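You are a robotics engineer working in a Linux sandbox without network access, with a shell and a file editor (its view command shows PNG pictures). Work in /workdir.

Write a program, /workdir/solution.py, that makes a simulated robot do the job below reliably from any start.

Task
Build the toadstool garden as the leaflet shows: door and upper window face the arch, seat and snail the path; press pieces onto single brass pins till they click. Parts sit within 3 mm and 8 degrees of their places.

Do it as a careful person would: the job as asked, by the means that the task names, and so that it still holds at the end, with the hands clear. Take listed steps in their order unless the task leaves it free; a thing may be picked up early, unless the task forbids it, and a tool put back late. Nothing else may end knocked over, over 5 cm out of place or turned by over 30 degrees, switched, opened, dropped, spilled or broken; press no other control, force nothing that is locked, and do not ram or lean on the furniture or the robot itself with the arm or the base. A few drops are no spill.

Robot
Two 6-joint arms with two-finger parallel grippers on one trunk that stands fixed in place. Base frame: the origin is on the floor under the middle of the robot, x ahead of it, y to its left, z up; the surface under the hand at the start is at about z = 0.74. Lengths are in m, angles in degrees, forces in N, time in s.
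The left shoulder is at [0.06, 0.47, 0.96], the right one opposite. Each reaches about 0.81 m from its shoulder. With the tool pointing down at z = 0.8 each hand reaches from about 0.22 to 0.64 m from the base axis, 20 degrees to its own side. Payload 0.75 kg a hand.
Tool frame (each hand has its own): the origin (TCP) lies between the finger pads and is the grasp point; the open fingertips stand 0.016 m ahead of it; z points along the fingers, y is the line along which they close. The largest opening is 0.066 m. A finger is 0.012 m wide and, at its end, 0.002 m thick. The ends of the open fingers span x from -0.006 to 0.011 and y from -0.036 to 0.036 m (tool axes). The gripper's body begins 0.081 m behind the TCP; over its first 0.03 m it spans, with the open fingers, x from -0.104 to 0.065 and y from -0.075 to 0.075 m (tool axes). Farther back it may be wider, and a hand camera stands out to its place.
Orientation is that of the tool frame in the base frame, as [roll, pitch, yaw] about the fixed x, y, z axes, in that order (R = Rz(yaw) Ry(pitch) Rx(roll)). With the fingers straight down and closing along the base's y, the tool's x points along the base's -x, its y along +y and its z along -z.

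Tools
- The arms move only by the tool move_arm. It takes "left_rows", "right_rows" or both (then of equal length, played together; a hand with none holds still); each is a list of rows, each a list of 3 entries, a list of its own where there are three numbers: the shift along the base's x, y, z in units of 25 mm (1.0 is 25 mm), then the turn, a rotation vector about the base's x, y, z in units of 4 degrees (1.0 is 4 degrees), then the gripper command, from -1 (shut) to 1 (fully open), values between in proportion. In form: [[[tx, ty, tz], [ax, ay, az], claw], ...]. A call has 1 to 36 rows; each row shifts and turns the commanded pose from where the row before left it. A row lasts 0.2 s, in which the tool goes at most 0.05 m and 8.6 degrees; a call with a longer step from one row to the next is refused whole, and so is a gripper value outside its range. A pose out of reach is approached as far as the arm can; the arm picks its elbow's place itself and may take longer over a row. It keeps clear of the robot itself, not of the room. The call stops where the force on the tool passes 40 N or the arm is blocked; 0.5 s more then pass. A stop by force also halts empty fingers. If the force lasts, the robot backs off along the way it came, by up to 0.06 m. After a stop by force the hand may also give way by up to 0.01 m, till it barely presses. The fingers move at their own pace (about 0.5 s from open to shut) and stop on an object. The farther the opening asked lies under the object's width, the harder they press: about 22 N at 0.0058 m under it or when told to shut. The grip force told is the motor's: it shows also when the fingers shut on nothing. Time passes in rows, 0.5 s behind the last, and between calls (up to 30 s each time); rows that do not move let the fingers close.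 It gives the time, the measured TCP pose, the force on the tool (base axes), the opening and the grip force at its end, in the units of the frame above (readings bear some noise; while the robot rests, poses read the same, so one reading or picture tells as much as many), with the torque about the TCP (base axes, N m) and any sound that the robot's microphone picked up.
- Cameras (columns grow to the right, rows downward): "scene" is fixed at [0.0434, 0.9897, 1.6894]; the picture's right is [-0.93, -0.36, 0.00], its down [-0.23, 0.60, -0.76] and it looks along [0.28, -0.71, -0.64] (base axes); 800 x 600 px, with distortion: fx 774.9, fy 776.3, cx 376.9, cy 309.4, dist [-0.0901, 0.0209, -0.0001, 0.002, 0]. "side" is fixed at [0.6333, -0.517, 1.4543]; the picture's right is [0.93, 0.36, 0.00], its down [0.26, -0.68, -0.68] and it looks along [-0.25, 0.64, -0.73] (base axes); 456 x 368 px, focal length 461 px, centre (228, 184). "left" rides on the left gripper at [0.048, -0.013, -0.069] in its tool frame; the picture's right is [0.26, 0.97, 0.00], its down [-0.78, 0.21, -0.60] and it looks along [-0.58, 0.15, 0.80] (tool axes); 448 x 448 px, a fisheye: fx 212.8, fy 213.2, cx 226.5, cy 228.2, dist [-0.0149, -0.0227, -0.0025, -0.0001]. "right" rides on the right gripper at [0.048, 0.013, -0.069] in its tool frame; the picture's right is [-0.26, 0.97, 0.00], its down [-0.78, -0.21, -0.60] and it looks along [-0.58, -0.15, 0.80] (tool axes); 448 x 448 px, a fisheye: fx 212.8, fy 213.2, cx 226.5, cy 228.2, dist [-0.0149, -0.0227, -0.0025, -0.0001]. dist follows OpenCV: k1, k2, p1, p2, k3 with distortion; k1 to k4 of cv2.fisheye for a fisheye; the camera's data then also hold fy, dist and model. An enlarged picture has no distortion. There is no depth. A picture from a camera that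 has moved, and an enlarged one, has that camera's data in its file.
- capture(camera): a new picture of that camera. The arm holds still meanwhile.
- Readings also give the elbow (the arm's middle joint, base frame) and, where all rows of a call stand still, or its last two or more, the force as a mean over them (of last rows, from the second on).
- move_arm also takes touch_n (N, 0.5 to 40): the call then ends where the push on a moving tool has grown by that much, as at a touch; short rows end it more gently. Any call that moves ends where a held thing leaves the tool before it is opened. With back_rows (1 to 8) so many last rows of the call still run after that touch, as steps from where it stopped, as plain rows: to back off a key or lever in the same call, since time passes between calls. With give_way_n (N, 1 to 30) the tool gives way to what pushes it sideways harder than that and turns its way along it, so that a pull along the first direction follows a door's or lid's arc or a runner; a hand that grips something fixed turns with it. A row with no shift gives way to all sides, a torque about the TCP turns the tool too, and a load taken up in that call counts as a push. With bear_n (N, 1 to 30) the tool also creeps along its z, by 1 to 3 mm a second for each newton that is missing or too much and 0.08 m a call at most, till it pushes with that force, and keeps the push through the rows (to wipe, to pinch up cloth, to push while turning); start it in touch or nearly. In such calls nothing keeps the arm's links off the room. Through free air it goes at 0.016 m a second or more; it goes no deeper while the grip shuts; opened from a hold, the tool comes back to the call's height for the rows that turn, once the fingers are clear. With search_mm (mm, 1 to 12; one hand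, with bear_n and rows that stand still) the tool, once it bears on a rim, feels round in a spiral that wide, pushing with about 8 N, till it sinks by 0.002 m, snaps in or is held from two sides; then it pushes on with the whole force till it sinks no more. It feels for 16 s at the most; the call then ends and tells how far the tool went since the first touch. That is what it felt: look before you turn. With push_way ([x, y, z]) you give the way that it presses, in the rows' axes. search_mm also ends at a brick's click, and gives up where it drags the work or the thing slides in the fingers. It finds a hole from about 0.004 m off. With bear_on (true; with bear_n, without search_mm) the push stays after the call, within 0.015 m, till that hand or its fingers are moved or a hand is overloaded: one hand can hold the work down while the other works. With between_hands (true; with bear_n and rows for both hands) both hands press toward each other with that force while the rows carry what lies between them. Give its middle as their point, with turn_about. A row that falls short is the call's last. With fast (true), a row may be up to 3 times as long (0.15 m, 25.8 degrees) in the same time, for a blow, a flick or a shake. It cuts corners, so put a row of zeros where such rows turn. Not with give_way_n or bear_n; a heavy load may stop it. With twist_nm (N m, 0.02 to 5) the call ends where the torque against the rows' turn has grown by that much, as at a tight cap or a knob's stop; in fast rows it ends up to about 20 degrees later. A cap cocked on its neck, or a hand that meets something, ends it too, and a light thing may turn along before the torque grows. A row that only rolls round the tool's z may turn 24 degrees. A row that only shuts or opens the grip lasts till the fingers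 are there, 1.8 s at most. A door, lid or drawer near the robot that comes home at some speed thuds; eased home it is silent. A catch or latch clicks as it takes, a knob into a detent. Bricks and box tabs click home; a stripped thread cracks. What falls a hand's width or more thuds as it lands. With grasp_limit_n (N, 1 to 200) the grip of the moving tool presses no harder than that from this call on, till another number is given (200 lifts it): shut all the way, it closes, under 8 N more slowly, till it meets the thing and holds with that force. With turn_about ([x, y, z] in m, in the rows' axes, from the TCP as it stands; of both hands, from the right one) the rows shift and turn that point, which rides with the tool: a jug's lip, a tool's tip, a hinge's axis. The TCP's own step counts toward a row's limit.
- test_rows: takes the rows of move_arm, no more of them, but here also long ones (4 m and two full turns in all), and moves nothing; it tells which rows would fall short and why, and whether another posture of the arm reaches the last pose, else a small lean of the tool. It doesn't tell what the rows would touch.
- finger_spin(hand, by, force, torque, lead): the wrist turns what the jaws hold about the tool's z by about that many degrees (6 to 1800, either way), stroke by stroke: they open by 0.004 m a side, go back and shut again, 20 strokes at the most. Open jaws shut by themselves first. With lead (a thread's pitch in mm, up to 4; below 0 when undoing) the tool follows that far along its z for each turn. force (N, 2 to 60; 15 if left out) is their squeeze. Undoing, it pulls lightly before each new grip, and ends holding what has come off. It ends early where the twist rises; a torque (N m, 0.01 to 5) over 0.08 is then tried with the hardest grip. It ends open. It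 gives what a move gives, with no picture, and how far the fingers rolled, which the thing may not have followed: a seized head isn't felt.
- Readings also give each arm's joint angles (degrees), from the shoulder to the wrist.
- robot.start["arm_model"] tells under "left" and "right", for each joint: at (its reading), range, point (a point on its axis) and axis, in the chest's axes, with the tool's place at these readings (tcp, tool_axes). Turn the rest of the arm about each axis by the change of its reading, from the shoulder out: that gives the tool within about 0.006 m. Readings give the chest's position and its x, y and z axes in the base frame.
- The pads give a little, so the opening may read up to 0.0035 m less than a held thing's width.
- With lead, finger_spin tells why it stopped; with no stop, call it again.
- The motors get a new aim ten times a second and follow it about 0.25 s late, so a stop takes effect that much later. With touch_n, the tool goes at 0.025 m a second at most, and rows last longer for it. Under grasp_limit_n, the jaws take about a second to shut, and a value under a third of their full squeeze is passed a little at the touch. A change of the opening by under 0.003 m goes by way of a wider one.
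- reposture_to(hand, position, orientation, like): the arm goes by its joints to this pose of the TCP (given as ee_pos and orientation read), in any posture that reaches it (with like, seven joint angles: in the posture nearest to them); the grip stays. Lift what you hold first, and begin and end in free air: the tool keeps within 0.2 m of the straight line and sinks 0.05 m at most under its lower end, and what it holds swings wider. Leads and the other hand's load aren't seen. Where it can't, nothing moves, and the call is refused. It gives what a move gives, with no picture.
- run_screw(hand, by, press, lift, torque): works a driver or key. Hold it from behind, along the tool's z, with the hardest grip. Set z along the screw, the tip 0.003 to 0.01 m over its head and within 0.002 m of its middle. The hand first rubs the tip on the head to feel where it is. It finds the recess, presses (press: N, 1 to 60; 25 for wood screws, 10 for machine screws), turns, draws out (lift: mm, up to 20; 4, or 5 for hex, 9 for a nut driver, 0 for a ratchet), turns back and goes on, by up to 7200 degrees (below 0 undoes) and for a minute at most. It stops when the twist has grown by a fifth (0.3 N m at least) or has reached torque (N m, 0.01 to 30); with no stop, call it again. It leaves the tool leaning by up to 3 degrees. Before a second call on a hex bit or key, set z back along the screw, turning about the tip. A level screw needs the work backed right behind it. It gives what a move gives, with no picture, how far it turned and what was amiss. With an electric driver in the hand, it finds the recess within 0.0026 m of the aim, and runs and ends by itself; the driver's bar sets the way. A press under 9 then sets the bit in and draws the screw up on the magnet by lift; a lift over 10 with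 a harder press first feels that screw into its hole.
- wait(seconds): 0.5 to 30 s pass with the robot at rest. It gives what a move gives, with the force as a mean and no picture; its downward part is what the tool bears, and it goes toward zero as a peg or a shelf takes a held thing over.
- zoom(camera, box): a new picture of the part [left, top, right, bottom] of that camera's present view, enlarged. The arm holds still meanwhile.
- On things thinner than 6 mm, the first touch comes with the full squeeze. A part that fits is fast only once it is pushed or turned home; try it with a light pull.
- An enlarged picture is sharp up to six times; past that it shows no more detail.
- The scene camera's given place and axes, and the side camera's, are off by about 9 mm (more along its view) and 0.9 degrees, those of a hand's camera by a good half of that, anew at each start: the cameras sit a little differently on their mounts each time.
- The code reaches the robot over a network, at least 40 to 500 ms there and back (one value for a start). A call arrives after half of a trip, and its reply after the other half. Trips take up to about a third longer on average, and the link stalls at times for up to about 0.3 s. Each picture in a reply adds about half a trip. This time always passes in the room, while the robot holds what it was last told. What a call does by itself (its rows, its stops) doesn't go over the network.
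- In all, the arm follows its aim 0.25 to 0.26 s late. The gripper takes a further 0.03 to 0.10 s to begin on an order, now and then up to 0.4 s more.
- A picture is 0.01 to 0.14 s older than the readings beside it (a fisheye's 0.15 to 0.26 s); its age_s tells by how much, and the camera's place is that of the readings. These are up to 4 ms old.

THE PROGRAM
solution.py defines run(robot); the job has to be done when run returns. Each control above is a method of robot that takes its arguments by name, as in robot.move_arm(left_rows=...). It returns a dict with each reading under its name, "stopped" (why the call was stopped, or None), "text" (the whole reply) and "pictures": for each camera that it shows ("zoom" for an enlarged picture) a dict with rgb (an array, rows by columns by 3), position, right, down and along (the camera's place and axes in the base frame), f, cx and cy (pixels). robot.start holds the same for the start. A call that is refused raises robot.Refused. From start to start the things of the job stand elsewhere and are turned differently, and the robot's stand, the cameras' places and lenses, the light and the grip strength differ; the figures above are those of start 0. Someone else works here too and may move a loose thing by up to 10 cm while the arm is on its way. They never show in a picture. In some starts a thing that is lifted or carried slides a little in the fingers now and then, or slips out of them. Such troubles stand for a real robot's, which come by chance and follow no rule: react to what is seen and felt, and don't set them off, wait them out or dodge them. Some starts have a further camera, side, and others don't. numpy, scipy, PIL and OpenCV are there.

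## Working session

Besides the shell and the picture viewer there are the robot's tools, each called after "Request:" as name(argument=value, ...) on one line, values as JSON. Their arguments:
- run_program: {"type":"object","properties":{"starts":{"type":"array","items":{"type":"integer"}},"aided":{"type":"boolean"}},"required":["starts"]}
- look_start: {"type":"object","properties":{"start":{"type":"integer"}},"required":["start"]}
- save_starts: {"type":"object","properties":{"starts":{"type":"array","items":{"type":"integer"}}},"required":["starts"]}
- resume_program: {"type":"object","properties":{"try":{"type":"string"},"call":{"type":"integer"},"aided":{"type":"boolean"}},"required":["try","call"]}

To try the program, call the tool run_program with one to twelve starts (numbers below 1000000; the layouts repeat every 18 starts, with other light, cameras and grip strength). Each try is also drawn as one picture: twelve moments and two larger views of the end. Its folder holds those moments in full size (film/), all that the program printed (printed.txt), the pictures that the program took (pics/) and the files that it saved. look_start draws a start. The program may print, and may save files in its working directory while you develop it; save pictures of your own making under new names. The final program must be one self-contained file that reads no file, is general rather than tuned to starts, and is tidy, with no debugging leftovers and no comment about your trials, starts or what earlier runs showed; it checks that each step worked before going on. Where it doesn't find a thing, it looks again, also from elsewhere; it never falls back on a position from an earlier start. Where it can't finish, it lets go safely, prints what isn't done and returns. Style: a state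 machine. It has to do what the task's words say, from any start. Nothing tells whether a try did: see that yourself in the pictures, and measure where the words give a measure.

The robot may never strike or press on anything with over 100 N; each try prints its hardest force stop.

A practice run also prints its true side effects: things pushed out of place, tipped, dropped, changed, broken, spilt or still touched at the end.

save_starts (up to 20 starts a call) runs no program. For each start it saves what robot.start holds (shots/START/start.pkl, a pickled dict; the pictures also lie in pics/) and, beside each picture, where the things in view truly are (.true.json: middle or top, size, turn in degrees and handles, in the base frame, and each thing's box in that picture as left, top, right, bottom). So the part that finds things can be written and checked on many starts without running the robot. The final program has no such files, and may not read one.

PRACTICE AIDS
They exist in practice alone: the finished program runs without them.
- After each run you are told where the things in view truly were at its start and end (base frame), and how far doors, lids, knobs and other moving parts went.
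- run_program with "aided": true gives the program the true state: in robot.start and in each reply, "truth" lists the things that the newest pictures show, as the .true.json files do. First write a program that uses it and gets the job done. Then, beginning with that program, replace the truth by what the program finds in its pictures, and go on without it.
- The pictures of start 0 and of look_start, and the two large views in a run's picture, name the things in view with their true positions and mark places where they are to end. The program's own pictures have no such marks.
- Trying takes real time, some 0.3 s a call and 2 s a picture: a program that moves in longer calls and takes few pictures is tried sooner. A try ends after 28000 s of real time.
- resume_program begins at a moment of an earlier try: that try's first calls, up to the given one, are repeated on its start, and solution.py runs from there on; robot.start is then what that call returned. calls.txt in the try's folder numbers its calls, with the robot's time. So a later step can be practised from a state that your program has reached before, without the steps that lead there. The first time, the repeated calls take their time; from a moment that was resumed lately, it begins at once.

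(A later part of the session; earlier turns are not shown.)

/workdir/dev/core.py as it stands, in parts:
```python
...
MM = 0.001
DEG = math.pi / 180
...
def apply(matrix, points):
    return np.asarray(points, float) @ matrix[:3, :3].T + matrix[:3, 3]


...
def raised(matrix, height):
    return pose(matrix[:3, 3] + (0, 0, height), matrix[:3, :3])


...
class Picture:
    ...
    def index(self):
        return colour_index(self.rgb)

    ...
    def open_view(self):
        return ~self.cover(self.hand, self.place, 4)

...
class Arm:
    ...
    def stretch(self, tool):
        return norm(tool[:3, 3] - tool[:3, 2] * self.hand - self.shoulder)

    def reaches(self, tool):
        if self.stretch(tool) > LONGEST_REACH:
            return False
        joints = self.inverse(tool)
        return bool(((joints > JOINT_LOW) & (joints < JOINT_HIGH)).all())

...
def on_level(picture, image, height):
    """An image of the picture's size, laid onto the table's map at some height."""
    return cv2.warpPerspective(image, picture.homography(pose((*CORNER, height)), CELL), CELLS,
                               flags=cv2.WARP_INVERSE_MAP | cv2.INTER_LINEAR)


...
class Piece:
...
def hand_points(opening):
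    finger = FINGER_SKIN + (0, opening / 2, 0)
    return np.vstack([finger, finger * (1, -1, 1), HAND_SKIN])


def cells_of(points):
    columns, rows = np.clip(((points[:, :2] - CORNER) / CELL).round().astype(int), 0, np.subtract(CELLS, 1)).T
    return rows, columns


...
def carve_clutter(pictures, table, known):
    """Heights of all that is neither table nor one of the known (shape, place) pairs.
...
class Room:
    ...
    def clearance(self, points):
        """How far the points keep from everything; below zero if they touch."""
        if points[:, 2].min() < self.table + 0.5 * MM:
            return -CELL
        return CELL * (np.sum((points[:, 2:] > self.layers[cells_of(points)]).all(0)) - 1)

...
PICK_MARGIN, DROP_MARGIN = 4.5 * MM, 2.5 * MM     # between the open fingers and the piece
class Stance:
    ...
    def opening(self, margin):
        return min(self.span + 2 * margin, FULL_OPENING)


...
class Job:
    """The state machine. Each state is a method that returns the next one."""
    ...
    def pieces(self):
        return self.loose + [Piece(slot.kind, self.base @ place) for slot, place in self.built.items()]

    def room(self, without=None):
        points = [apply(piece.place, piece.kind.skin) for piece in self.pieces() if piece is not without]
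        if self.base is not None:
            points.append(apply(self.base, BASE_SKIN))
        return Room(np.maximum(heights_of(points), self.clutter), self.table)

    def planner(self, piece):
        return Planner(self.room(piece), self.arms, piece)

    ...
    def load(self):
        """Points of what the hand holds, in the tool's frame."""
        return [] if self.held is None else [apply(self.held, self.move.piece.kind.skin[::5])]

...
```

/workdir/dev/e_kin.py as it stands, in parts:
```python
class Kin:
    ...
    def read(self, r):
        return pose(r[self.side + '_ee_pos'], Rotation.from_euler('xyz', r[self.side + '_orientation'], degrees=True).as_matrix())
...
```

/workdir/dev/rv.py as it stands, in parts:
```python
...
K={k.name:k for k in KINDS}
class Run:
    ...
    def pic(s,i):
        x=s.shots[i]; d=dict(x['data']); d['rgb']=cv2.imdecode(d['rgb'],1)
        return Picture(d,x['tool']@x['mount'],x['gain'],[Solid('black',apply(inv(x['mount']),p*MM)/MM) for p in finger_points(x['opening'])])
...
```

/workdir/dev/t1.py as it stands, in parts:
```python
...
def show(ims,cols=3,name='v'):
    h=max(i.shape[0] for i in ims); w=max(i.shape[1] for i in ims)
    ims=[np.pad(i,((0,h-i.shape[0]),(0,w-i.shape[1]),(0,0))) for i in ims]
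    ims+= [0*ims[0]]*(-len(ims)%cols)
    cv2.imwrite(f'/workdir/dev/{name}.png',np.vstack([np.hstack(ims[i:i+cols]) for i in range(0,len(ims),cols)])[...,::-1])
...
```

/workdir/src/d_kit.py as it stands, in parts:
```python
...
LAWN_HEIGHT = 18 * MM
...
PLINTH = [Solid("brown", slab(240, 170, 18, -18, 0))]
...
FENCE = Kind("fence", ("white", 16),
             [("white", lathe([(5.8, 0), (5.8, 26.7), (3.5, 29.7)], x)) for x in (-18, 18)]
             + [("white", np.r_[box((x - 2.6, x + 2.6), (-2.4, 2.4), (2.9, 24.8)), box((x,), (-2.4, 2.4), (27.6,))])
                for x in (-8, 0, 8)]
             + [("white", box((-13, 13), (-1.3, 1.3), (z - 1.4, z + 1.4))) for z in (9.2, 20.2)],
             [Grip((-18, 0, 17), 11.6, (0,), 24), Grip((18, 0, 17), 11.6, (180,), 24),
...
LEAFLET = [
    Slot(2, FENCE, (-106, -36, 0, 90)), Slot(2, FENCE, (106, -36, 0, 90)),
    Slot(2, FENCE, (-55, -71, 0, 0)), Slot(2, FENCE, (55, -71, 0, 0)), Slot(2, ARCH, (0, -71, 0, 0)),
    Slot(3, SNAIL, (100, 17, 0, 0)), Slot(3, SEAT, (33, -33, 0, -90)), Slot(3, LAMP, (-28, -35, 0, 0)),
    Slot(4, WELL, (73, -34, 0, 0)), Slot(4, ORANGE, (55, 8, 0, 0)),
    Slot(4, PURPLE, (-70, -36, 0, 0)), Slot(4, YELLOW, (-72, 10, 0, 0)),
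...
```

```bash
cd /workdir && cat src/k_job.py; cat dev/hooks.py dev/sm.py dev/rv.py dev/build.py
```

```text
# ---------------------------------------------------------------- the job

TABLE_HEIGHT = 0.74
PARKED = np.array([5, -5, 95, 0, 85, 0]) * DEG
# Calibration views: towards the shoulder, across, distance; then turn, slant, dip and roll in degrees.
CALIBRATION_VIEWS = [
    (0.03, 0.04, 0.2, 50, 30, 8, 0), (0.03, 0, 0.36, 20, 56, 10, 0), (0.03, 0.02, 0.2, 0, 52, 10, 0),
    (0.05, 0, 0.19, -45, 40, 14, 0), (0.03, -0.04, 0.22, -80, 25, 5, 0), (0.05, 0, 0.36, -15, 40, 14, 20),
    (0.05, 0, 0.19, 0, 15, 10, 30), (-0.03, 0, 0.2, 0, 30, 16, -30), (0.05, 0, 0.22, 85, 25, 8, 0)]
SURVEY_SPOTS = [(0.32, 0.3), (0.33, 0.1), (0.34, -0.08), (0.5, -0.14), (0.5, 0.14),
                (0.66, -0.06), (0.67, 0.1), (0.65, 0.29), (0.49, 0.33)]
# Where to aim beside a pin, try after try.
PROBES = np.array([(0, 0, 0), (0, 0, 0), (1.2, 0, 0), (-0.6, 1, 0), (-0.6, -1, 0)]) * MM
MOST_TROUBLES = 6
ON_TABLE = np.array([20 * MM, 20 * MM, 1 * MM, 0.3 * DEG, 0.3 * DEG, 5 * DEG])
SEATED = np.array([1 * MM, 1 * MM, 4 * MM, 3 * DEG, 3 * DEG, 3 * DEG])


def standing(kind):
    """How far a standing piece may be from where it was seen before."""
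    return np.array([5 * MM, 5 * MM, 0.5 * MM, 0.01 * DEG, 0.01 * DEG, (6 if kind.period else 0.01) * DEG])


def play_in_fingers(tool, place, spread):
    """Covariance of a held piece's pose, from deviations in the tool's axes about the pads."""
    axes, lever = tool[:3, :3], place[:3, 3] - apply(tool, PAD)
    effect = np.block([[axes, np.cross(axes.T, lever).T], [np.zeros((3, 3)), axes]]) * spread
    return effect @ effect.T


class Job:
    """The state machine. Each state is a method that returns the next one."""

    def __init__(self, robot):
        self.arms = tuple(Arm(robot, side) for side in ("left", "right"))
        self.base = self.lawn = None
        self.calibrated = False
        self.table = TABLE_HEIGHT
        self.clutter = np.full(CELLS[::-1], TABLE_HEIGHT + 0.06, np.float32)
        self.loose = []
        self.built = {}         # slot: the piece's pose on the base
        self.arm = None         # the arm that is out
        self.move = None        # the move under way
        self.held = None        # the piece's pose in the tool's frame
        self.tries = self.troubles = 0

    # ---- getting about

    def pieces(self):
        return self.loose + [Piece(slot.kind, self.base @ place) for slot, place in self.built.items()]

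    def room(self, without=None):
        points = [apply(piece.place, piece.kind.skin) for piece in self.pieces() if piece is not without]
        if self.base is not None:
            points.append(apply(self.base, BASE_SKIN))
        return Room(np.maximum(heights_of(points), self.clutter), self.table)

    def planner(self, piece):
        return Planner(self.room(piece), self.arms, piece)

    def use(self, arm):
        """Parks the other arm if it is out."""
        if self.arm not in (None, arm):
            self.park()
        self.arm = arm

    def park(self):
        self.go(self.arm.forward(PARKED * (-self.arm.sign, 1, 1, 1, 1, 1)))
        self.arm = None

    def load(self):
        """Points of what the hand holds, in the tool's frame."""
        return [] if self.held is None else [apply(self.held, self.move.piece.kind.skin[::5])]

    def go(self, tool, opening=None):
        self.arm.travel(self.arm.within_reach(tool), self.room(), self.load(), opening)

    def look(self, point, distance, half_angle, turn=0, slant=15, dip=12, roll=0):
        """A picture of a point from about the wished direction, or None if the arm cannot get there."""
        for share, extra in itertools.product((1, 0.75, 0.5, 0.25, 0), range(slant, 64, 3)):
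            heading = self.arm.bearing(point) + share * turn * DEG
            tool = self.arm.viewpoint(point, distance, heading, extra * DEG, dip * DEG) @ upright(0, 0, 0, roll * DEG)
            if self.arm.reaches(tool) and tool[2, 3] > self.table + 0.095:
                self.go(tool, FULL_OPENING)
                return self.arm.snap(point, half_angle * DEG)
        return None

    def nearest_arm(self, point):
        return min(self.arms, key=lambda arm: norm(point - arm.shoulder))

    # ---- states: getting to know the arms and the table

    def start(self):
        for arm in self.arms:
            arm.reposture(arm.forward(PARKED * (-arm.sign, 1, 1, 1, 1, 1)))
        return self.find_base

    def find_base(self):
        """Looks for the lawn and maps its grass."""
        height = TABLE_HEIGHT + LAWN_HEIGHT
        for x, y in ((0.47, 0.03), (0.47, -0.15), (0.47, 0.2), (0.33, 0), (0.62, 0)):
            point = np.array([x, y, height])
            self.use(self.nearest_arm(point))
            wide = self.look(point, 0.38, 34)
            for patch in green_patches(wide, height) if wide else ():
                if self.map_lawn(patch[:3, 3]):
                    return self.calibrate
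        raise Trouble("the garden base was not found")

    def whole_lawn(self, point):
        """A picture of the whole base, which also sets the camera's white balance."""
        picture = self.look(point, 0.32, 26)
        if picture is None or greenish(picture.rgb).mean() < 0.1:
            return None
        change = GRASS / np.median(picture.rgb[greenish(picture.rgb)], 0)
        self.arm.gain = self.arm.gain * change
        picture.rgb *= change.astype(np.float32)
        return picture

    def map_lawn(self, point):
        self.use(self.nearest_arm(point))
        picture = self.whole_lawn(point)
        for patch in green_patches(picture, point[2]) if picture else ():
            rough = fit_shape([picture], LAWN, patch, FREE, (24, 12, 6, 3)).place
            fit = max((fit_shape([picture], BASE, rough @ upright(0, 0, 0, yaw), FREE, (4, 3, 2, 2))
                       for yaw in (0, math.pi)), key=lambda fit: fit.support)
            log('ref', fit.support)  # DEV
            if fit.support > 0.55:
                self.lawn = Lawn(picture, fit.place)
                self.base = upright(*fit.place[:2, 3], point[2], yaw_of(fit.place))
                return True
        return False

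    def calibrate(self):
        """Looks at the lawn from many sides with each arm and fits the arms' errors."""
        sightings, seen, middle = [], self.base, self.base[:3, 3]
        for arm in sorted(self.arms, key=lambda arm: arm is not self.arm):
            self.use(arm)
            toward = rot((0, 0, arm.bearing(middle) + math.pi))
            for view in [None] + CALIBRATION_VIEWS:
                picture = (self.look(middle + toward @ (*view[:2], 0), view[2], min(22, 4.6 / view[2]), *view[3:])
                           if view else self.whole_lawn(middle))
                found = picture and self.lawn.locate(picture, seen)
                if found is not None:
                    seen = found
                    sightings.append((arm, arm.read_joints, inv(seen) @ picture.place))
        self.base, misfit = calibrate(sightings, self.base)
        log('cal', misfit, len(sightings), self.base[:3, 3] / MM, yaw_of(self.base) / DEG)  # DEV
        keep('cal', self.base, {arm.side: (arm.offsets, arm.mount, arm.gain, arm.root) for arm in self.arms})  # DEV
        if misfit > 1.6 or len(sightings) < 16:
            for arm in self.arms:
                arm.offsets, arm.mount, arm.root = np.zeros(6), arm.told_mount, np.eye(4)
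            raise Trouble("the views of the lawn do not agree")
        self.table, self.calibrated = self.base[2, 3] - LAWN_HEIGHT, True
        return self.survey

    def survey(self):
        """Looks over the whole table: where the base and the loose pieces are, and what else stands there."""
        pictures = []
        for arm in sorted(self.arms, key=lambda arm: arm is not self.arm):
            self.use(arm)
            pictures += [self.look(np.array([x, y * arm.sign, self.table + 0.01]), 0.33, 24, slant=27)
                         for x, y in SURVEY_SPOTS]
        pictures = [picture for picture in pictures if picture]
        self.relocate_base(pictures)
        self.list_loose(pictures)
        known = [(piece.kind.shape, piece.place) for piece in self.pieces()] + [(PLINTH, self.base)]
        self.clutter = carve_clutter(pictures, self.table, known)
        log('survey', len(self.loose), [(p.kind.name[:4], *(p.place[:2, 3] / MM).round().astype(int).tolist(), round(yaw_of(p.place) / DEG)) for p in self.loose])  # DEV
        keep('survey', [(p.kind.name, p.place) for p in self.loose], self.base, {LEAFLET.index(s): p for s, p in self.built.items()})  # DEV
        return self.choose

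    def relocate_base(self, pictures):
        for picture in sorted(pictures, key=lambda picture: -greenish(picture.rgb).mean())[:4]:
            patches = [patch @ upright(0, 0, 0, yaw) for patch in green_patches(picture, self.base[2, 3])
                       for yaw in (0, math.pi)]
            for guess in [self.base] + patches:
                found = self.lawn.locate(picture, guess, ON_TABLE)
                if found is not None:
                    self.base = upright(*found[:2, 3], self.table + LAWN_HEIGHT, yaw_of(found))
                    return
        raise Trouble("the garden base was not seen")

    def list_loose(self, pictures):
        """Keeps the pieces that stand where they were and looks for the others."""
        earlier, self.loose = self.loose, []
        for piece in earlier:
            fit = fit_shape(best_views(pictures, piece.core), piece.kind.shape, piece.place, UPRIGHT, (4, 2))
            if fit.support > 0.6 and norm(gap(piece.place, fit.place)[:3]) < 3 * MM:
                self.loose.append(piece)
        for level, kind in itertools.product((self.table, self.base[2, 3]), KINDS):
            count = sum(slot.kind is kind for slot in LEAFLET) - sum(piece.kind is kind for piece in self.pieces())
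            if count > 0:
                self.loose += find_standing(pictures, kind, level, count, self.pieces())
        for piece in self.loose:
            if not piece.turn_seen:
                piece.place, piece.turn_seen = turn_by_marks(pictures, piece.kind, piece.place)

    # ---- states: one piece after another

    def choose(self):
        """Chooses the next piece and the way to bring it to its place."""
        missing = [slot for slot in LEAFLET if slot not in self.built]
        if not missing:
            return self.finish
        due = [slot for slot in missing if slot.step == missing[0].step]
        for kind in dict.fromkeys(slot.kind for slot in due):
            self.move = self.plan([slot for slot in due if slot.kind is kind])
            if self.move.cost < math.inf:
                self.use(self.move.grasp.arm)
                g = self.move.grasp; log('ITEM', kind.name, self.move.slot.spot if self.move.slot else 'aside', 'from', self.move.piece.place[:2, 3] / MM, g.arm.side, g.spot / MM, 'tilt', g.after.tilt / DEG, 'head', yaw_of(g.before.tool @ pose(turn=hand_axes(0, g.after.tilt).T)) / DEG, 'cost', self.move.cost)  # DEV
                return self.approach
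        raise Trouble("no way was found to fetch the " + due[0].kind.name)

    def plan(self, slots):
        planners = [self.planner(piece) for piece in self.loose if piece.kind is slots[0].kind]
        goals = [self.base @ slot.place for slot in slots]
        move = cheapest(planner.direct(slot, goal) for planner in planners if planner.piece.turn_seen
                        for slot, goal in zip(slots, goals))
        if move.cost > 9:
            for planner in planners:
                piece = planner.piece
                detour = planner.detour(goals[0], lambda place: piece.turn_seen or place[0, 1] > 0.85)
                if detour.cost + 5 + 10 * piece.detours < move.cost:
                    move = detour
        return move

    def approach(self):
        """Takes a close look at the piece from just above it."""
        arm, piece, stance = self.arm, self.move.piece, self.move.grasp.before
        self.go(raised(piece.place @ stance.tool, self.headroom(piece.place)), stance.opening(PICK_MARGIN))
        picture = arm.snap(piece.core, 22 * DEG)
        rough = sweep([picture], piece.kind.shape, [piece.place], 6 * MM)
        fit = fit_shape([picture], piece.kind.shape, rough, standing(piece.kind), (8, 4, 2, 2))
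        keep('look', piece.kind.name, fit.place); log('  look', fit.support, six(gap(piece.place, fit.place)))  # DEV
        if fit.support < 0.42:
            self.loose.remove(piece)
            raise Trouble("the " + piece.kind.name + " is not where it was")
        change, piece.place = gap(piece.place, fit.place), fit.place
        return self.pick if norm(change[:2]) < 4 * MM and abs(change[5]) < 8 * DEG else self.choose

    def headroom(self, place):
        """How far the hand has to rise from its grasp to clear the piece."""
        top = apply(place, self.move.piece.kind.skin)[:, 2].max()
        return top - apply(place, self.move.grasp.spot)[2] + 0.024

    def pick(self):
        arm, piece, grasp = self.arm, self.move.piece, self.move.grasp
        tool = piece.place @ grasp.before.tool
        if not arm.descend(tool, PAD, 1.2 * MM):
            raise Trouble("the hand does not get down to the " + piece.kind.name)
        log('  down', six(gap(tool, arm.tool)))  # DEV
        arm.set_fingers(0)
        log('  shut', arm.opening / MM, grasp.width / MM, six(gap(tool, arm.tool)))  # DEV
        if abs(arm.opening + MM - grasp.width) > 3 * MM:
            arm.set_fingers(grasp.before.opening(PICK_MARGIN))
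            raise Trouble("the fingers missed the " + piece.kind.name)
        self.held = inv(arm.tool) @ tool @ inv(grasp.after.tool)
        self.held[1, 3] -= apply(self.held, grasp.spot)[1]
        self.loose.remove(piece)
        self.tries = 0
        arm.slide(raised(arm.tool, 0.012))
        return self.carry

    def holding(self, place, height=0.0):
        """The tool's pose that holds the piece at some height over a place."""
        return raised(place, height) @ inv(self.held)

    def carry(self):
        """Brings the piece over its place, clear of everything there."""
        move = self.move
        points = apply(self.holding(move.place), np.vstack([hand_points(self.arm.opening), *self.load()]))
        self.go(self.holding(move.place, max(self.room().lift_needed(points), move.piece.kind.depth + 0.014)))
        planned = move.place
        self.take_aim(np.array([2, 0.4, 2, 2, 4, 3]))
        change = gap(planned, move.place)
        if norm(change[:2]) > 5 * MM or abs(change[5]) > 4 * DEG:
            raise Trouble("the garden base has moved")
        return self.insert if move.slot else self.set_down

    def take_aim(self, spread):
        """One picture tells how the piece lies in the fingers and where its place is."""
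        arm, move, kind = self.arm, self.move, self.move.piece.kind
        if arm.opening < move.grasp.width - 5 * MM:
            raise Trouble("the " + kind.name + " has slipped out")
        place = arm.tool @ self.held
        picture = arm.snap(apply(place, kind.core * 0.3), 27 * DEG)
        freedom = play_in_fingers(arm.tool, place, spread * np.repeat([MM, DEG], 3))
        fit = fit_shape([picture], kind.shape, place, freedom, (12, 6, 3, 2, 2))
        pad = lambda h: h @ pose(move.grasp.spot); keep('held', kind.name, fit.place); log('  held', fit.support, fit.length, six(gap(pad(self.held), pad(inv(arm.tool) @ fit.place))), arm.opening / MM)  # DEV
        if fit.support > 0.3:
            self.held = inv(arm.tool) @ fit.place
        if move.slot:
            self.find_place(picture)
        if not kind.period:
            move.place = move.place @ upright(0, 0, 0, wrap(yaw_of(arm.tool @ self.held) - yaw_of(move.place)))

    def find_place(self, picture):
        """Corrects the piece's place by the lawn, or by the part of the house that it goes onto."""
        move = self.move
        own = inv(self.base) @ move.place
        base = self.lawn.locate(picture, self.base, ON_TABLE)
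        log('  lawn', None if base is None else six(gap(move.place, base @ own))); keep('lawn', base, own)  # DEV
        if base is not None:
            self.base = upright(*base[:2, 3], self.base[2, 3], yaw_of(base))
            move.place = upright(*(base @ own)[:3, 3], yaw_of(base @ own))

    def insert(self):
        """Lowers the piece onto its pins, or lifts it for another try if it stays on top of them."""
        arm, move, depth = self.arm, self.move, self.move.piece.kind.depth
        arm.slide(self.holding(move.place, depth + 0.011))
        self.take_aim(np.array([1, 0.3, 1, 1, 2, 1]))
        foot = self.held[:3, 3]
        place = pose(PROBES[self.tries]) @ move.place
        arm.descend(self.holding(place, depth + 0.5 * MM), foot, 0.5 * MM)
        log('  over', six(gap(place, arm.tool @ self.held)))  # DEV
        arm.clicked = False
        for height in np.array([depth - MM, depth - 2.5 * MM, depth - 4.5 * MM, 0]):
            arm.steer(self.holding(place, height), foot, touching=True)
            if self.height() > height + 2 * MM:
                break
        log('  in', six(gap(place, arm.tool @ self.held)), arm.clicked)  # DEV
        for force in (2, 4, 6):
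            if self.height() > depth - 3 * MM:
                arm.press(foot, force)
                log('  feel', force, six(gap(place, arm.tool @ self.held)), arm.clicked)  # DEV
        return self.press if self.height() < depth - 3 * MM else self.retry

    def height(self):
        """How high the held piece is over its place."""
        return (self.arm.tool @ self.held)[2, 3] - self.move.place[2, 3]

    def press(self):
        """Presses the piece home, till it clicks if it goes onto a single brass pin."""
        arm, kind = self.arm, self.move.piece.kind
        for force in (4, 8, 12, 16) if kind.clicks else (3, 6, 9, 12):
            if arm.clicked:
                break
            arm.press(self.held[:3, 3], force)
            log('  press', force, six(gap(self.move.place, arm.tool @ self.held)), arm.clicked)  # DEV
            if not kind.clicks and self.height() < 0.8 * MM:
                break
        arm.press(self.held[:3, 3], 0)
        self.take_aim(np.array([1.5, 0.3, 1.5, 1, 3, 1]))
        log(' SEATED', kind.name, self.tries, six(gap(self.move.place, arm.tool @ self.held)), arm.clicked)  # DEV
        seated = arm.clicked if kind.clicks else self.height() < 2 * MM
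        return self.release if seated else self.retry

    def retry(self):
        self.arm.press(self.held[:3, 3], 0)
        self.tries += 1
        log('  RETRY')  # DEV
        if self.tries == len(PROBES):
            raise Trouble("the " + self.move.piece.kind.name + " does not go into its place")
        self.arm.slide(self.holding(self.move.place, self.move.piece.kind.depth + 0.02), 3 * MM)
        return self.insert

    def set_down(self):
        """Stands the piece on a free spot."""
        arm, move = self.arm, self.move
        arm.slide(self.holding(move.place, 0.012))
        arm.descend(self.holding(move.place, 1.5 * MM), self.held[:3, 3], 1.5 * MM)
        arm.steer(self.holding(move.place, -1.2 * MM), self.held[:3, 3], touching=True)
        arm.press(self.held[:3, 3], 0)
        move.piece.detours += 1
        return self.release

    def release(self):
        arm, move = self.arm, self.move
        arm.set_fingers(move.grasp.after.opening(DROP_MARGIN))
        if move.slot:
            self.built[move.slot] = inv(self.base) @ move.place
        else:
            place = arm.tool @ self.held
            move.piece.place = upright(*place[:2, 3], move.place[2, 3], yaw_of(place))
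            self.loose.append(move.piece)
        self.held = None
        top = arm.within_reach(raised(arm.tool, self.headroom(move.place)))
        arm.slide(top)
        log('  left', six(gap(top, arm.tool)))  # DEV
        return self.check if move.slot else self.choose if move.piece.turn_seen else self.survey

    def check(self):
        """Makes sure that the piece has stayed in its place."""
        move, kind = self.move, self.move.piece.kind
        picture = self.arm.snap(apply(move.place, kind.core), 24 * DEG)
        self.find_place(picture)
        fit = fit_shape([picture], kind.shape, move.place, SEATED if kind.period else SEATED * (1, 1, 1, 1, 1, 1e-3), (12, 6, 3, 2))
        keep('check', kind.name, fit.place); log(' CHECK', kind.name, fit.support, six(gap(move.place, fit.place)))  # DEV
        return self.choose

    # ---- states: troubles and the end

    def after(self, trouble):
        """The state that follows a trouble."""
        print("trouble:", trouble)
        log('TROUBLE', trouble)  # DEV
        self.troubles += 1
        if self.troubles > MOST_TROUBLES + 3:
            return self.report
        if self.held is not None:
            return self.put_aside
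        if self.troubles > MOST_TROUBLES:
            return self.finish
        return self.survey if self.calibrated else self.start

    def put_aside(self):
        """Frees the hand: stands the piece somewhere, if it is still held."""
        arm, move = self.arm, self.move
        if arm.opening < move.grasp.width - 5 * MM:
            self.held = None
            return self.survey
        planner = self.planner(move.piece)
        planner.picks = [Move(0, move.grasp)]
        self.move = planner.detour()
        return self.carry

    def finish(self):
        if self.arm:
            self.park()
        return self.report

    def report(self):
        missing = [slot.kind.name for slot in LEAFLET if slot not in self.built]
        print("not in place: " + ", ".join(missing) if missing else "the garden is built")


def run(robot):
    job = Job(robot)
    state = job.start
    while state:
        try:
            state = state()
        except (Trouble, robot.Refused) as trouble:
            state = job.after(trouble)

# ---------------------------------------------------------------- development hooks
import pickle, time, traceback
np.set_printoptions(precision=1, suppress=True, linewidth=200)
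DEVS = dict(robot=None, shots=0, job=None)
def log(*a):
    if DEVS['robot'] is not None:
        with open('log.txt', 'a') as f: print(f"{DEVS['robot'].clock:.0f}/{DEVS['robot'].calls}", *[round(float(x), 2) if isinstance(x, (float, np.floating)) else x for x in a], file=f)
def keep_shot(arm, reply):
    if DEVS['robot'] is None: return
    d = dict(reply['pictures']['zoom']); d['rgb'] = cv2.imencode('.jpg', d['rgb'], [1, 97, cv2.IMWRITE_JPEG_SAMPLING_FACTOR, cv2.IMWRITE_JPEG_SAMPLING_FACTOR_444])[1]
    DEVS['shots'] += 1; log('   shot', DEVS['shots'] - 1)
    with open('shots.pkl', 'ab') as f: pickle.dump(dict(side=arm.side, data=d, q=arm.read_joints, opening=arm.opening, tool=arm.tool, mount=arm.mount, gain=arm.gain), f)
def keep(tag, *a):
    if DEVS['robot'] is None: return
    with open('keep.pkl', 'ab') as f: pickle.dump((tag, DEVS['shots'] - 1, a), f)
def heard(reply):
    lines = [l for l in reply['text'].split('\n') if l and not l.startswith(('left_', 'right_', 'clock', 'chest', 'left joints', 'right joints', 'stops so far'))]
    if lines or reply['stopped']: log('   !', reply['stopped'], lines)
class Rec:
    def __init__(s, robot): s._r = robot; s.start = robot.start; s.Refused = robot.Refused; s.clock = 0; s.calls = 0
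    def __getattr__(s, name):
        def call(**kw):
            r = getattr(s._r, name)(**kw); s.clock = r.get('clock', s.clock); s.calls += 1
            with open('calls.pkl', 'ab') as f: pickle.dump((name, kw, {k: v for k, v in r.items() if k not in ('pictures', 'truth')}), f)
            return r
        return call
def six(step): return np.asarray(step) / ([MM] * 3 + [DEG] * 3)
plain_run = globals().get('run')
def run(robot):
    DEVS['robot'] = robot = Rec(robot); pickle.dump({k: v for k, v in robot.start.items() if k != 'pictures'} | {'pictures': {k: {a: b for a, b in v.items() if a != 'rgb'} for k, v in robot.start['pictures'].items()}}, open('start.pkl', 'wb'))
    try: plain_run(robot)
    except Exception: log(traceback.format_exc()); print(traceback.format_exc()[-400:])
    print('cpu', round(time.process_time()), 'shots', DEVS['shots'])
"""summary of runs: python sm.py RUN [v]"""
import sys,glob,re,numpy as np
def nums(l): return [float(x) for x in re.findall(r'-?\d+\.\d*',l[l.index('['):l.index(']')])]
for d in sorted(glob.glob(f'/workdir/runs/{int(sys.argv[1]):03d}_start*')):
    out=[];cur=None
    for l in open(d+'/log.txt'):
        t=l.split()
        if len(t)<2 or '/' not in t[0]:
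            if 'Error' in l: out.append(l.strip())
            continue
        k=t[1]
        if k=='ITEM': out.append(t[2][:3]+('>' if 'aside' in l else ''))
        elif k=='RETRY': out[-1]+='R'
        elif k=='feel' and t[2]=='6': out[-1]+='f'
        elif k=='press' and float(t[2])>=12: out[-1]+='p'
        elif k=='look' and float(t[2])<0.5: out[-1]+=f'(look {t[2]})'
        elif k=='held':
            v=nums(l)
            if float(t[2])<0.45 or max(map(abs,v[:3]))>1.5 or max(map(abs,v[3:]))>3: out[-1]+=f'(held {t[2]} {max(map(abs,v[:3]))} {max(map(abs,v[3:]))})'
        elif k=='lawn' and 'None' in l and not out[-1].endswith('L'): out[-1]+='L'
        elif k=='left' and max(map(abs,nums(l)[:2]))>2.5: out[-1]+=f'(left {nums(l)[:2]})'
        elif k=='CHECK':
            v=nums(l); s=float(l[:l.index('[')].split()[-1])
            if s<0.5 or max(map(abs,v[:3]))>1.6 or max(map(abs,v[3:]))>3: out[-1]+=f'(check {s} {v})'
        elif k=='TROUBLE': out.append('!'+t[0]+' '+' '.join(t[2:])[:60]+'!')
        elif k=='survey': out.append('S'+t[2])
        elif k=='!' and 'heard: snap' not in l and 'stops so far' not in l: out[-1:]=[''.join(out[-1:])+'{'+l[l.index('!')+2:].strip()[:70]+'}']
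    print(d.split('_start')[1]+':',' '.join(out)[:900])
"""run viewer: Run(n,start).pic(i), .sheet([...])"""
from t1 import *
import glob,os
def stream(p):
    out=[]
    if not os.path.exists(p): return out
    with open(p,'rb') as f:
        while True:
            try: out.append(pickle.load(f))
            except EOFError: return out
K={k.name:k for k in KINDS}
class Run:
    def __init__(s,n,start=None):
        s.dir=glob.glob(f'/workdir/runs/{n:03d}_start{"*" if start is None else start}')[0]; s.shots=stream(s.dir+'/shots.pkl'); s.keep=stream(s.dir+'/keep.pkl'); s.start=pickle.load(open(s.dir+'/start.pkl','rb'))
        s.A={k:Arm(types.SimpleNamespace(start=s.start),k) for k in('left','right')}
        for t,i,a in s.keep:
            if t=='cal':
                s.base=a[0]
                for k,v in a[1].items(): s.A[k].offsets,s.A[k].mount,s.A[k].gain,s.A[k].root=v
    def pic(s,i):
        x=s.shots[i]; d=dict(x['data']); d['rgb']=cv2.imdecode(d['rgb'],1)
        return Picture(d,x['tool']@x['mount'],x['gain'],[Solid('black',apply(inv(x['mount']),p*MM)/MM) for p in finger_points(x['opening'])])
    def image(s,i,size=300,crop=1.0):
        p=s.pic(i); sc=2; im=cv2.resize((255*np.clip(p.rgb/240,0,1)**0.8).astype(np.uint8),None,fx=sc,fy=sc,interpolation=cv2.INTER_CUBIC); c=np.array([448,448])
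        for t,j,a in s.keep:
            if j==i and len(a)==2 and isinstance(a[0],str):
                for q in ((trace(p,K[a[0]].shape,a[1],spacing=4).pixels+.5)*sc).astype(int): cv2.circle(im,tuple(q.tolist()),1 if crop<.7 else 2,(0,255,255),-1)
                c=(p.project(apply(a[1],(0,0,K[a[0]].height/2)))*sc).astype(int)
        h=int(448*crop); c=np.clip(c,h,896-h); im=cv2.resize(im[c[1]-h:c[1]+h,c[0]-h:c[0]+h],(size,size),interpolation=cv2.INTER_AREA)[::-1,::-1].copy()
        cv2.putText(im,str(i),(3,14),0,0.5,(255,255,0),1); return im
    def calls(s): return stream(s.dir+'/calls.pkl')
def sheet(n,start,idx,cols=5,size=300,crop=1.0):
    r=Run(n,start); show([r.image(i,size,crop) for i in idx],cols)
if __name__=='__main__':
    a=sys.argv; sheet(int(a[1]),int(a[2]),eval(a[3]),*[eval(x) for x in a[4:]])
import glob,sys,os
os.chdir('/workdir')
core=''.join(open(f).read() for f in sorted(glob.glob('src/*.py')))
dev=open('dev/hooks.py').read()
open('dev/core.py','w').write(core+dev)
if sys.argv[1:]==['final']:
    open('solution.py','w').write(''.join(l for l in core.splitlines(True) if not l.rstrip().endswith('# DEV')).rstrip('\n')+'\n')
elif len(sys.argv)>1:
    open('solution.py','w').write(core+dev+''.join('\n\n'+open(f).read() for f in sys.argv[1:] if f!='dev'))
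```

```bash
cd /workdir && cat dev/carve.py dev/plan.py dev/t1.py dev/ed.py; grep -n "survey\|TROUBLE" runs/017_start26/log.txt | cut -c1-400 | head -5
```

```text
from det import *
K={k.name:k for k in KINDS}; R=pickle.load(open('det.pkl','rb')); ims=[]
for s in map(int,sys.argv[1:]):
    D=data(s); pics=[x['pic'] for x in D['shots'] if x['tag']=='survey']; lv=D['base'][2,3]-0.018; t=time.time()
    known=[(K[n].shape,p) for n,p in R[s]]+[(BASE+[Solid('brown',slab(240,170,18,-18,0))],D['base'])]
    H=carve_clutter(pics,lv,known); print(time.time()-t)
    W=[on_level(p,p.open_view.astype(np.float32),lv) for p in pics]; im=sum(on_level(p,p.rgb,lv)*w[...,None] for p,w in zip(pics,W))/(sum(W)[...,None]+1e-3)
    im=np.clip(im,0,255).astype(np.uint8); c=cv2.applyColorMap(np.clip((H-lv)/0.2*255,0,255).astype(np.uint8),cv2.COLORMAP_JET)[...,::-1]; m=H>lv
    im[m]=im[m]*0.55+c[m]*0.45; ims.append(im.transpose(1,0,2)[::-1,::-1])
show(ims,2)
from det import *
import json
for s in map(int,sys.argv[1:]):
    st=pickle.load(open(f'/workdir/shots/{s}/start.pkl','rb')); arms=tuple(Arm(types.SimpleNamespace(start=st),k) for k in('left','right'))
    T={}
    for f in glob.glob(f'/workdir/shots/{s}/**/*.true.json',recursive=True):
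        t=json.load(open(f)); t=t['things'] if isinstance(t,dict) else t
        for x in t: T[tuple(x['centre'])]=x
    b=[x for x in T.values() if x['name']=='garden base'][0]; base=upright(*b['centre'][:2],0.758,b['yaw']*DEG)
    loose=[Piece(NAMES[x['name']],upright(*x['centre'][:2],0.74,x['yaw']*DEG)) for x in T.values() if x['name'] in NAMES]; built=[]; out=[]; t0=time.time()
    for sl in LEAFLET:
        k=sl.kind; goal=base@sl.place
        Ps=[Planner(Room(heights_of([apply(base,BASE_SKIN)]+[apply(q.place,q.kind.skin) for q in loose+built if q is not p]),0.74),arms,p) for p in loose if p.kind is k]
        if Ps:
            m=cheapest(P.direct(sl,goal) for P in Ps); f=lambda c:'--' if c==math.inf else f'{c:.0f}'; o=k.name[:2]+f(m.cost)
            if m.cost>10:
                d=cheapest(P.detour(goal) for P in Ps); o+='/'+f(d.cost)+('L' if d.place is not None and d.place[2,3]>0.75 else ''); m=cheapest([m,d])
                if m.cost==math.inf:
                    P=Ps[0]; G=P.grasps; pl=P.piece.place
                    st=sorted((g.arm.stretch(raised(pl@g.before.tool,0.03)),P.room.clearance(apply(pl@g.before.tool,hand_points(g.before.opening(PICK_MARGIN)))),g.arm.side) for g in G)
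                    dr=cheapest(P.drop(g,alike(k,goal),g.cost) for g in G)
                    o+=f' [{(pl[:2,3]/MM).round()} goal {(goal[:2,3]/MM).round()} picks {set((m.grasp.arm.side[0],round(m.grasp.after.tilt/DEG)) for m in P.picks)} drops {set((g.arm.side[0],round(g.after.tilt/DEG)) for g in G if P.drop(g,alike(k,goal)).cost<1e9)} ]'
                out.append(o)
            loose.remove(m.piece or Ps[0].piece)
        built.append(Piece(k,goal))
    print(s,f'{time.time()-t0:.0f}s',' '.join(out))
import sys; sys.path.insert(0,'/workdir/dev')
from core import *
import pickle,time
np.set_printoptions(precision=2,suppress=True,linewidth=170)
def camplace(c):
    u,_,vt=np.linalg.svd(np.array([c['right'],c['down'],c['along']]).T); return pose(c['position'],u@vt)
def draw(pic,shape,place,others=(),scale=2,img=None,col=(0,255,255)):
    im=cv2.resize(np.clip(pic.rgb*1.25,0,255).astype(np.uint8),None,fx=scale,fy=scale,interpolation=cv2.INTER_CUBIC) if img is None else img
    o=trace(pic,shape,place,others,spacing=2)
    for p in ((o.pixels+0.5)*scale-0.5).round().astype(int): im[p[1],p[0]]=col
    return im
def show(ims,cols=3,name='v'):
    h=max(i.shape[0] for i in ims); w=max(i.shape[1] for i in ims)
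    ims=[np.pad(i,((0,h-i.shape[0]),(0,w-i.shape[1]),(0,0))) for i in ims]
    ims+= [0*ims[0]]*(-len(ims)%cols)
    cv2.imwrite(f'/workdir/dev/{name}.png',np.vstack([np.hstack(ims[i:i+cols]) for i in range(0,len(ims),cols)])[...,::-1])
import types
def load(path):
    D=pickle.load(open(path,'rb')); A={}
    for side,v in D['arms'].items():
        a=Arm(types.SimpleNamespace(start=D['start']),side); a.offsets,a.mount,a.gain=v[:3]; A[side]=a
        if len(v)>3: a.root=v[3]
    if len(v)==3 and all('cam' in s for s in D['shots'][:1]):
        D['base'],D['rms']=calibrate([(A[s['side']],s['q'],s['cam']) for s in D['shots'] if 'cam' in s],upright(*D['base'][:2,3],0.758,yaw_of(D['base'])))
    for s in D['shots']:
        a=A[s['side']]; s['tool']=a.forward(s['q']+a.offsets)
        s['pic']=Picture(s['data'],s['tool']@a.mount,a.gain,[Solid('black',apply(inv(a.mount),p*MM)/MM) for p in finger_points(s['opening'])])
    D['A']=A; return D

def section(pic,place,axis,level,ur,vr,sc=4,grid=10,gamma=0.6,gain=1.0):
    """picture drawn on a plane of the frame; axis = normal (0: x -> u=y ; 1: y -> u=x; or a vector u), v = z up"""
    u=np.arange(ur[0],ur[1],1/sc); v=np.arange(vr[1],vr[0],-1/sc); U,V=np.meshgrid(u,v); L=np.full_like(U,level)
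    P=np.stack([L,U,V] if axis==0 else [U,L,V] if axis==1 else [U,V,L],-1)*MM
    im=(255*np.clip(pic.colours_at(pic.project(apply(place,P)))*gain/255,0,1)**gamma).astype(np.uint8)
    ov=im.copy()
    for g in range(int(np.ceil(ur[0]/grid))*grid,ur[1],grid):
        x=int(round((g-ur[0])*sc)); cv2.line(ov,(x,0),(x,9999),(0,0,255) if g else (255,0,0),1); cv2.putText(im,str(g),(x+1,10),0,0.35,(0,0,0),1); cv2.putText(ov,str(g),(x+1,10),0,0.35,(0,0,0),1)
    for g in range(int(np.ceil(vr[0]/grid))*grid,vr[1],grid):
        y=int(round((vr[1]-g)*sc)); cv2.line(ov,(0,y),(9999,y),(0,0,255) if g else (255,0,0),1); cv2.putText(im,str(g),(1,y-1),0,0.35,(0,0,0),1); cv2.putText(ov,str(g),(1,y-1),0,0.35,(0,0,0),1)
    return cv2.addWeighted(im,0.7,ov,0.3,0)
class Ed:
    def __init__(s,p): s.p='/workdir/'+p; s.s=open(s.p).read()
    def __enter__(s): return s
    def __call__(s,a,b):
        assert s.s.count(a)==1,(s.s.count(a),a); s.s=s.s.replace(a,b)
    def cut(s,a,b,new):
        i=s.s.index(a); j=len(s.s) if b is None else s.s.index(b,i); s.s=s.s[:i]+new+s.s[j:]
    def __exit__(s,t,*a):
        if t is None: open(s.p,'w').write(s.s)
45:169/85 survey 19 [('roof', 590, 123, 0), ('uppe', 490, 136, -112), ('lowe', 402, 139, -69), ('tea ', 297, 158, 0), ('tree', 306, 49, 5), ('tree', 608, -32, 0), ('smal', 297, -22, -2), ('well', 357, -256, -4), ('seat', 585, -347, -131), ('purp', 327, -175, 3), ('yell', 427, -270, 7), ('oran', 282, -253, 7), ('snai', 487, -280, 50), ('lamp', 271, -349, -3), ('arch', 595, -210, -76), ('fenc', 607,
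202:303/213 TROUBLE no way was found to fetch the fence
221:362/251 survey 15 [('roof', 590, 123, 0), ('uppe', 490, 136, -112), ('lowe', 402, 139, -69), ('tea ', 297, 158, 0), ('tree', 306, 49, 5), ('tree', 608, -32, 0), ('smal', 297, -22, -2), ('well', 357, -256, -4), ('seat', 585, -347, -131), ('purp', 327, -175, 3), ('yell', 427, -270, 7), ('oran', 282, -253, 7), ('snai', 487, -280, 50), ('lamp', 271, -349, -3), ('fenc', 722, -310, 129)]
222:362/251 TROUBLE no way was found to fetch the fence
241:420/288 survey 15 [('roof', 590, 123, 0), ('uppe', 490, 136, -112), ('lowe', 402, 139, -69), ('tea ', 297, 158, 0), ('tree', 306, 49, 5), ('tree', 608, -32, 0), ('smal', 297, -22, -2), ('well', 357, -256, -4), ('seat', 585, -347, -131), ('purp', 327, -175, 3), ('yell', 427, -270, 7), ('oran', 282, -253, 7), ('snai', 487, -280, 50), ('lamp', 271, -349, -3), ('fenc', 722, -310, 129)]
```

```bash
cd /workdir && cat >> dev/rv.py <<'EOF'
def job_at(r,k=0):
    """Job rebuilt as it was after its k-th survey"""
    t,i,a=[x for x in r.keep if x[0]=='survey'][k]
    j=Job.__new__(Job); j.__dict__.update(Job(types.SimpleNamespace(start=r.start)).__dict__); j.arms=tuple(r.A.values()); j.base=a[1]; j.table=a[1][2,3]-LAWN_HEIGHT
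    j.loose=[Piece(K[n],p) for n,p in a[0]]; j.built={LEAFLET[n]:p for n,p in a[2].items()}; j.pics=[r.pic(n) for n in range(i-17,i+1)]
    j.clutter=carve_clutter(j.pics,j.table,[(p.kind.shape,p.place) for p in j.pieces()]+[(PLINTH,j.base)]); return j
def topview(j,clutter=True):
    W=[on_level(p,p.open_view.astype(np.float32),j.table) for p in j.pics]; im=sum(on_level(p,p.rgb,j.table)*w[...,None] for p,w in zip(j.pics,W))/(sum(W)[...,None]+1e-3)
    im=np.clip(im,0,255).astype(np.uint8); H=j.clutter; c=cv2.applyColorMap(np.clip((H-j.table)/0.2*255,0,255).astype(np.uint8),cv2.COLORMAP_JET)[...,::-1]; m=(H>j.table)&clutter
    im[m]=im[m]*0.55+c[m]*0.45; return im.transpose(1,0,2)[::-1,::-1].copy()
EOF
python - <<'EOF'
import re
s=open('/workdir/dev/rv.py').read()
i=s.index("if __name__"); j=s.index("def job_at")
open('/workdir/dev/rv.py','w').write(s[:i]+s[j:]+s[i:j])
EOF
cd dev && python - <<'EOF'
from rv import *
r=Run(17,26); j=job_at(r,1); show([topview(j)],1)
p=[p for p in j.loose if p.kind is FENCE][0]; P=j.planner(p); print(len(P.picks))
G=P.grasps; pl=p.place
st=sorted((round(max(g.arm.stretch(raised(pl@g.before.tool,0.03)),g.arm.stretch(pl@g.before.tool)),3),P.room.clearance(apply(pl@g.before.tool,hand_points(g.before.opening(PICK_MARGIN)))),g.arm.reaches(pl@g.before.tool),g.arm.side,round(g.before.tilt/DEG)) for g in G)
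print(st[:12])
EOF
```

```text
0
[(np.float64(0.543), np.float64(-0.002), True, 'right', 52), (np.float64(0.554), np.float64(-0.002), True, 'right', 46), (np.float64(0.566), np.float64(-0.002), True, 'right', 40), (np.float64(0.568), np.float64(-0.002), True, 'right', 52), (np.float64(0.575), np.float64(-0.002), True, 'right', 46), (np.float64(0.584), np.float64(-0.002), True, 'right', 40), (np.float64(0.592), np.float64(-0.002), False, 'right', 30), (np.float64(0.597), np.float64(-0.002), False, 'right', 52), (np.float64(0.601), np.float64(-0.002), False, 'right', 46), (np.float64(0.603), np.float64(-0.002), False, 'right', 30), (np.float64(0.607), np.float64(-0.002), False, 'right', 40), (np.float64(0.62), np.float64(-0.002), False, 'right', 30)]
```

View /workdir/dev/v.png

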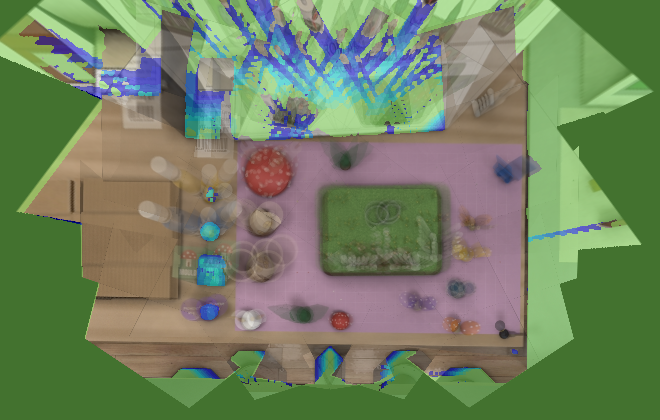

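```bash
cd /workdir/dev && python - <<'EOF'
from rv import *
r=Run(17,26); j=job_at(r,1)
p=[p for p in j.loose if p.kind is FENCE][0]; P=j.planner(p); pl=p.place
for g in P.grasps:
    T=pl@g.before.tool
    if g.arm.reaches(T) and g.arm.stretch(raised(T,0.03))<0.59:
        pts=apply(T,hand_points(g.before.opening(PICK_MARGIN))); bad=pts[:,2]<P.room.heights[cells_of(pts)]
        print(g.spot/MM,round(g.before.tilt/DEG),bad.sum(),(pts[bad].mean(0)/MM).round(),j.clutter[cells_of(pts[bad])].max(),pts[:,2].min().round(3), (hand_points(0.02)[bad].mean(0)/MM).round())
EOF
```

```text
[18.  0. 17.] 40 5 [ 698. -205.  821.] 0.8450262 0.75 [  4.  75. -72.]
[18.  0. 17.] 46 5 [ 693. -202.  815.] 0.83502614 0.75 [  4.  75. -72.]
[18.  0. 17.] 52 6 [ 686. -199.  809.] 0.82502615 0.75 [  4.  75. -74.]
[ 0.  0. 17.] 40 41 [ 691. -403.  823.] 0.8450262 0.75 [ 26. -54. -93.]
[ 0.  0. 17.] 46 73 [ 678. -406.  821.] 0.8450262 0.75 [  25.  -48. -102.]
[ 0.  0. 17.] 52 103 [ 672. -410.  815.] 0.8450262 0.75 [  22.  -46. -105.]
```

```bash
cd /workdir && for s in 24 25 32; do awk '/ITEM/{n=$3} / press /&&/True/{print n,$3} / in /&&/True/{print n,"in"}' runs/017_start$s/log.txt | tr '\n' ';'; echo; done; grep -A14 "ITEM well" runs/017_start25/log.txt | grep -v "steer\|shot" | cut -c1-150; awk '/ITEM well/{f=1} /ITEM orange/{f=0} f' runs/017_start25/log.txt | grep "over\| in \|press\|SEATED\|CHECK" | cut -c1-150
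python - <<'EOF'
import json,glob
zs={}
for s in range(18):
    for f in glob.glob(f'/workdir/shots/{s}/**/*.true.json',recursive=True):
        t=json.load(open(f)); t=t['things'] if isinstance(t,dict) else t
        for x in t: zs.setdefault(x['name'],set()).add(x['centre'][2])
print(zs); print(t[0])
EOF
```

```text
lamp 8;well 4;orange 8;purple 4;yellow 4;tree in;tree 8;small 4;
lamp in;
528/381 ITEM well (73, -34, 0, 0) from [ 386.4 -204.1] right [ 0.  0. 14.] tilt 10.0 head 30.0 cost 4.11
532/384   look 0.8 [ 0.3  0.2  0.1 -0.   0.   0. ]
536/388   down [-0.7 -0.4  0.  -0.3  0.1 -0.2]
536/389   shut 28.0 29.0 [-0.7 -0.9 -0.2 -0.4  0.  -0.1]
541/392   held 0.7 199 [ 0.5 -0.  -0.8  0.1  0.3  0.2] 28.0
541/392   lawn [-0.2  0.3  0.3  0.1 -0.  -0.1]
543/394   held 0.59 201 [ 0.1  0.  -0.3  0.  -0.2 -0.2] 28.0
543/394   lawn [ 0.  -0.4  0.3 -0.   0.  -0. ]
547/398   over [-0.4  0.2  9.5 -0.1  0.5  0.1]
550/402   in [-0.1  0.2  0.8  0.5  0.1  0.1] False
551/403   press 4 [-0.1  0.2 -0.5  0.4 -0.   0.1] True
552/405  SEATED well 0 [ 0.1 -0.1 -0.4  0.2 -0.4 -0. ] True
555/408  CHECK well 0.75 [ 0.1  0.3 -1.8 -0.6  0.  -0. ]
{'garden base': {0.753}, 'picket fence': {0.755}, 'rose arch': {0.768}, 'blue garden seat': {0.755}, 'orange snail': {0.756}, 'battery tea light': {0.757}, 'lower cottage storey': {0.763}, 'upper cottage storey': {0.767}, 'red cottage roof': {0.771}, 'stone well': {0.75}, 'tiny yellow toadstool': {0.758}, 'tiny purple toadstool': {0.758}, 'tiny orange toadstool': {0.758}}
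{'name': 'garden base', 'centre': [0.482, 0.112, 0.753], 'size': [0.24, 0.17, 0.027], 'yaw': -90.0, 'tilt': 0, 'foot_top_z': [0.74, 0.767], 'box': [142, 173, 258, 259]}
```

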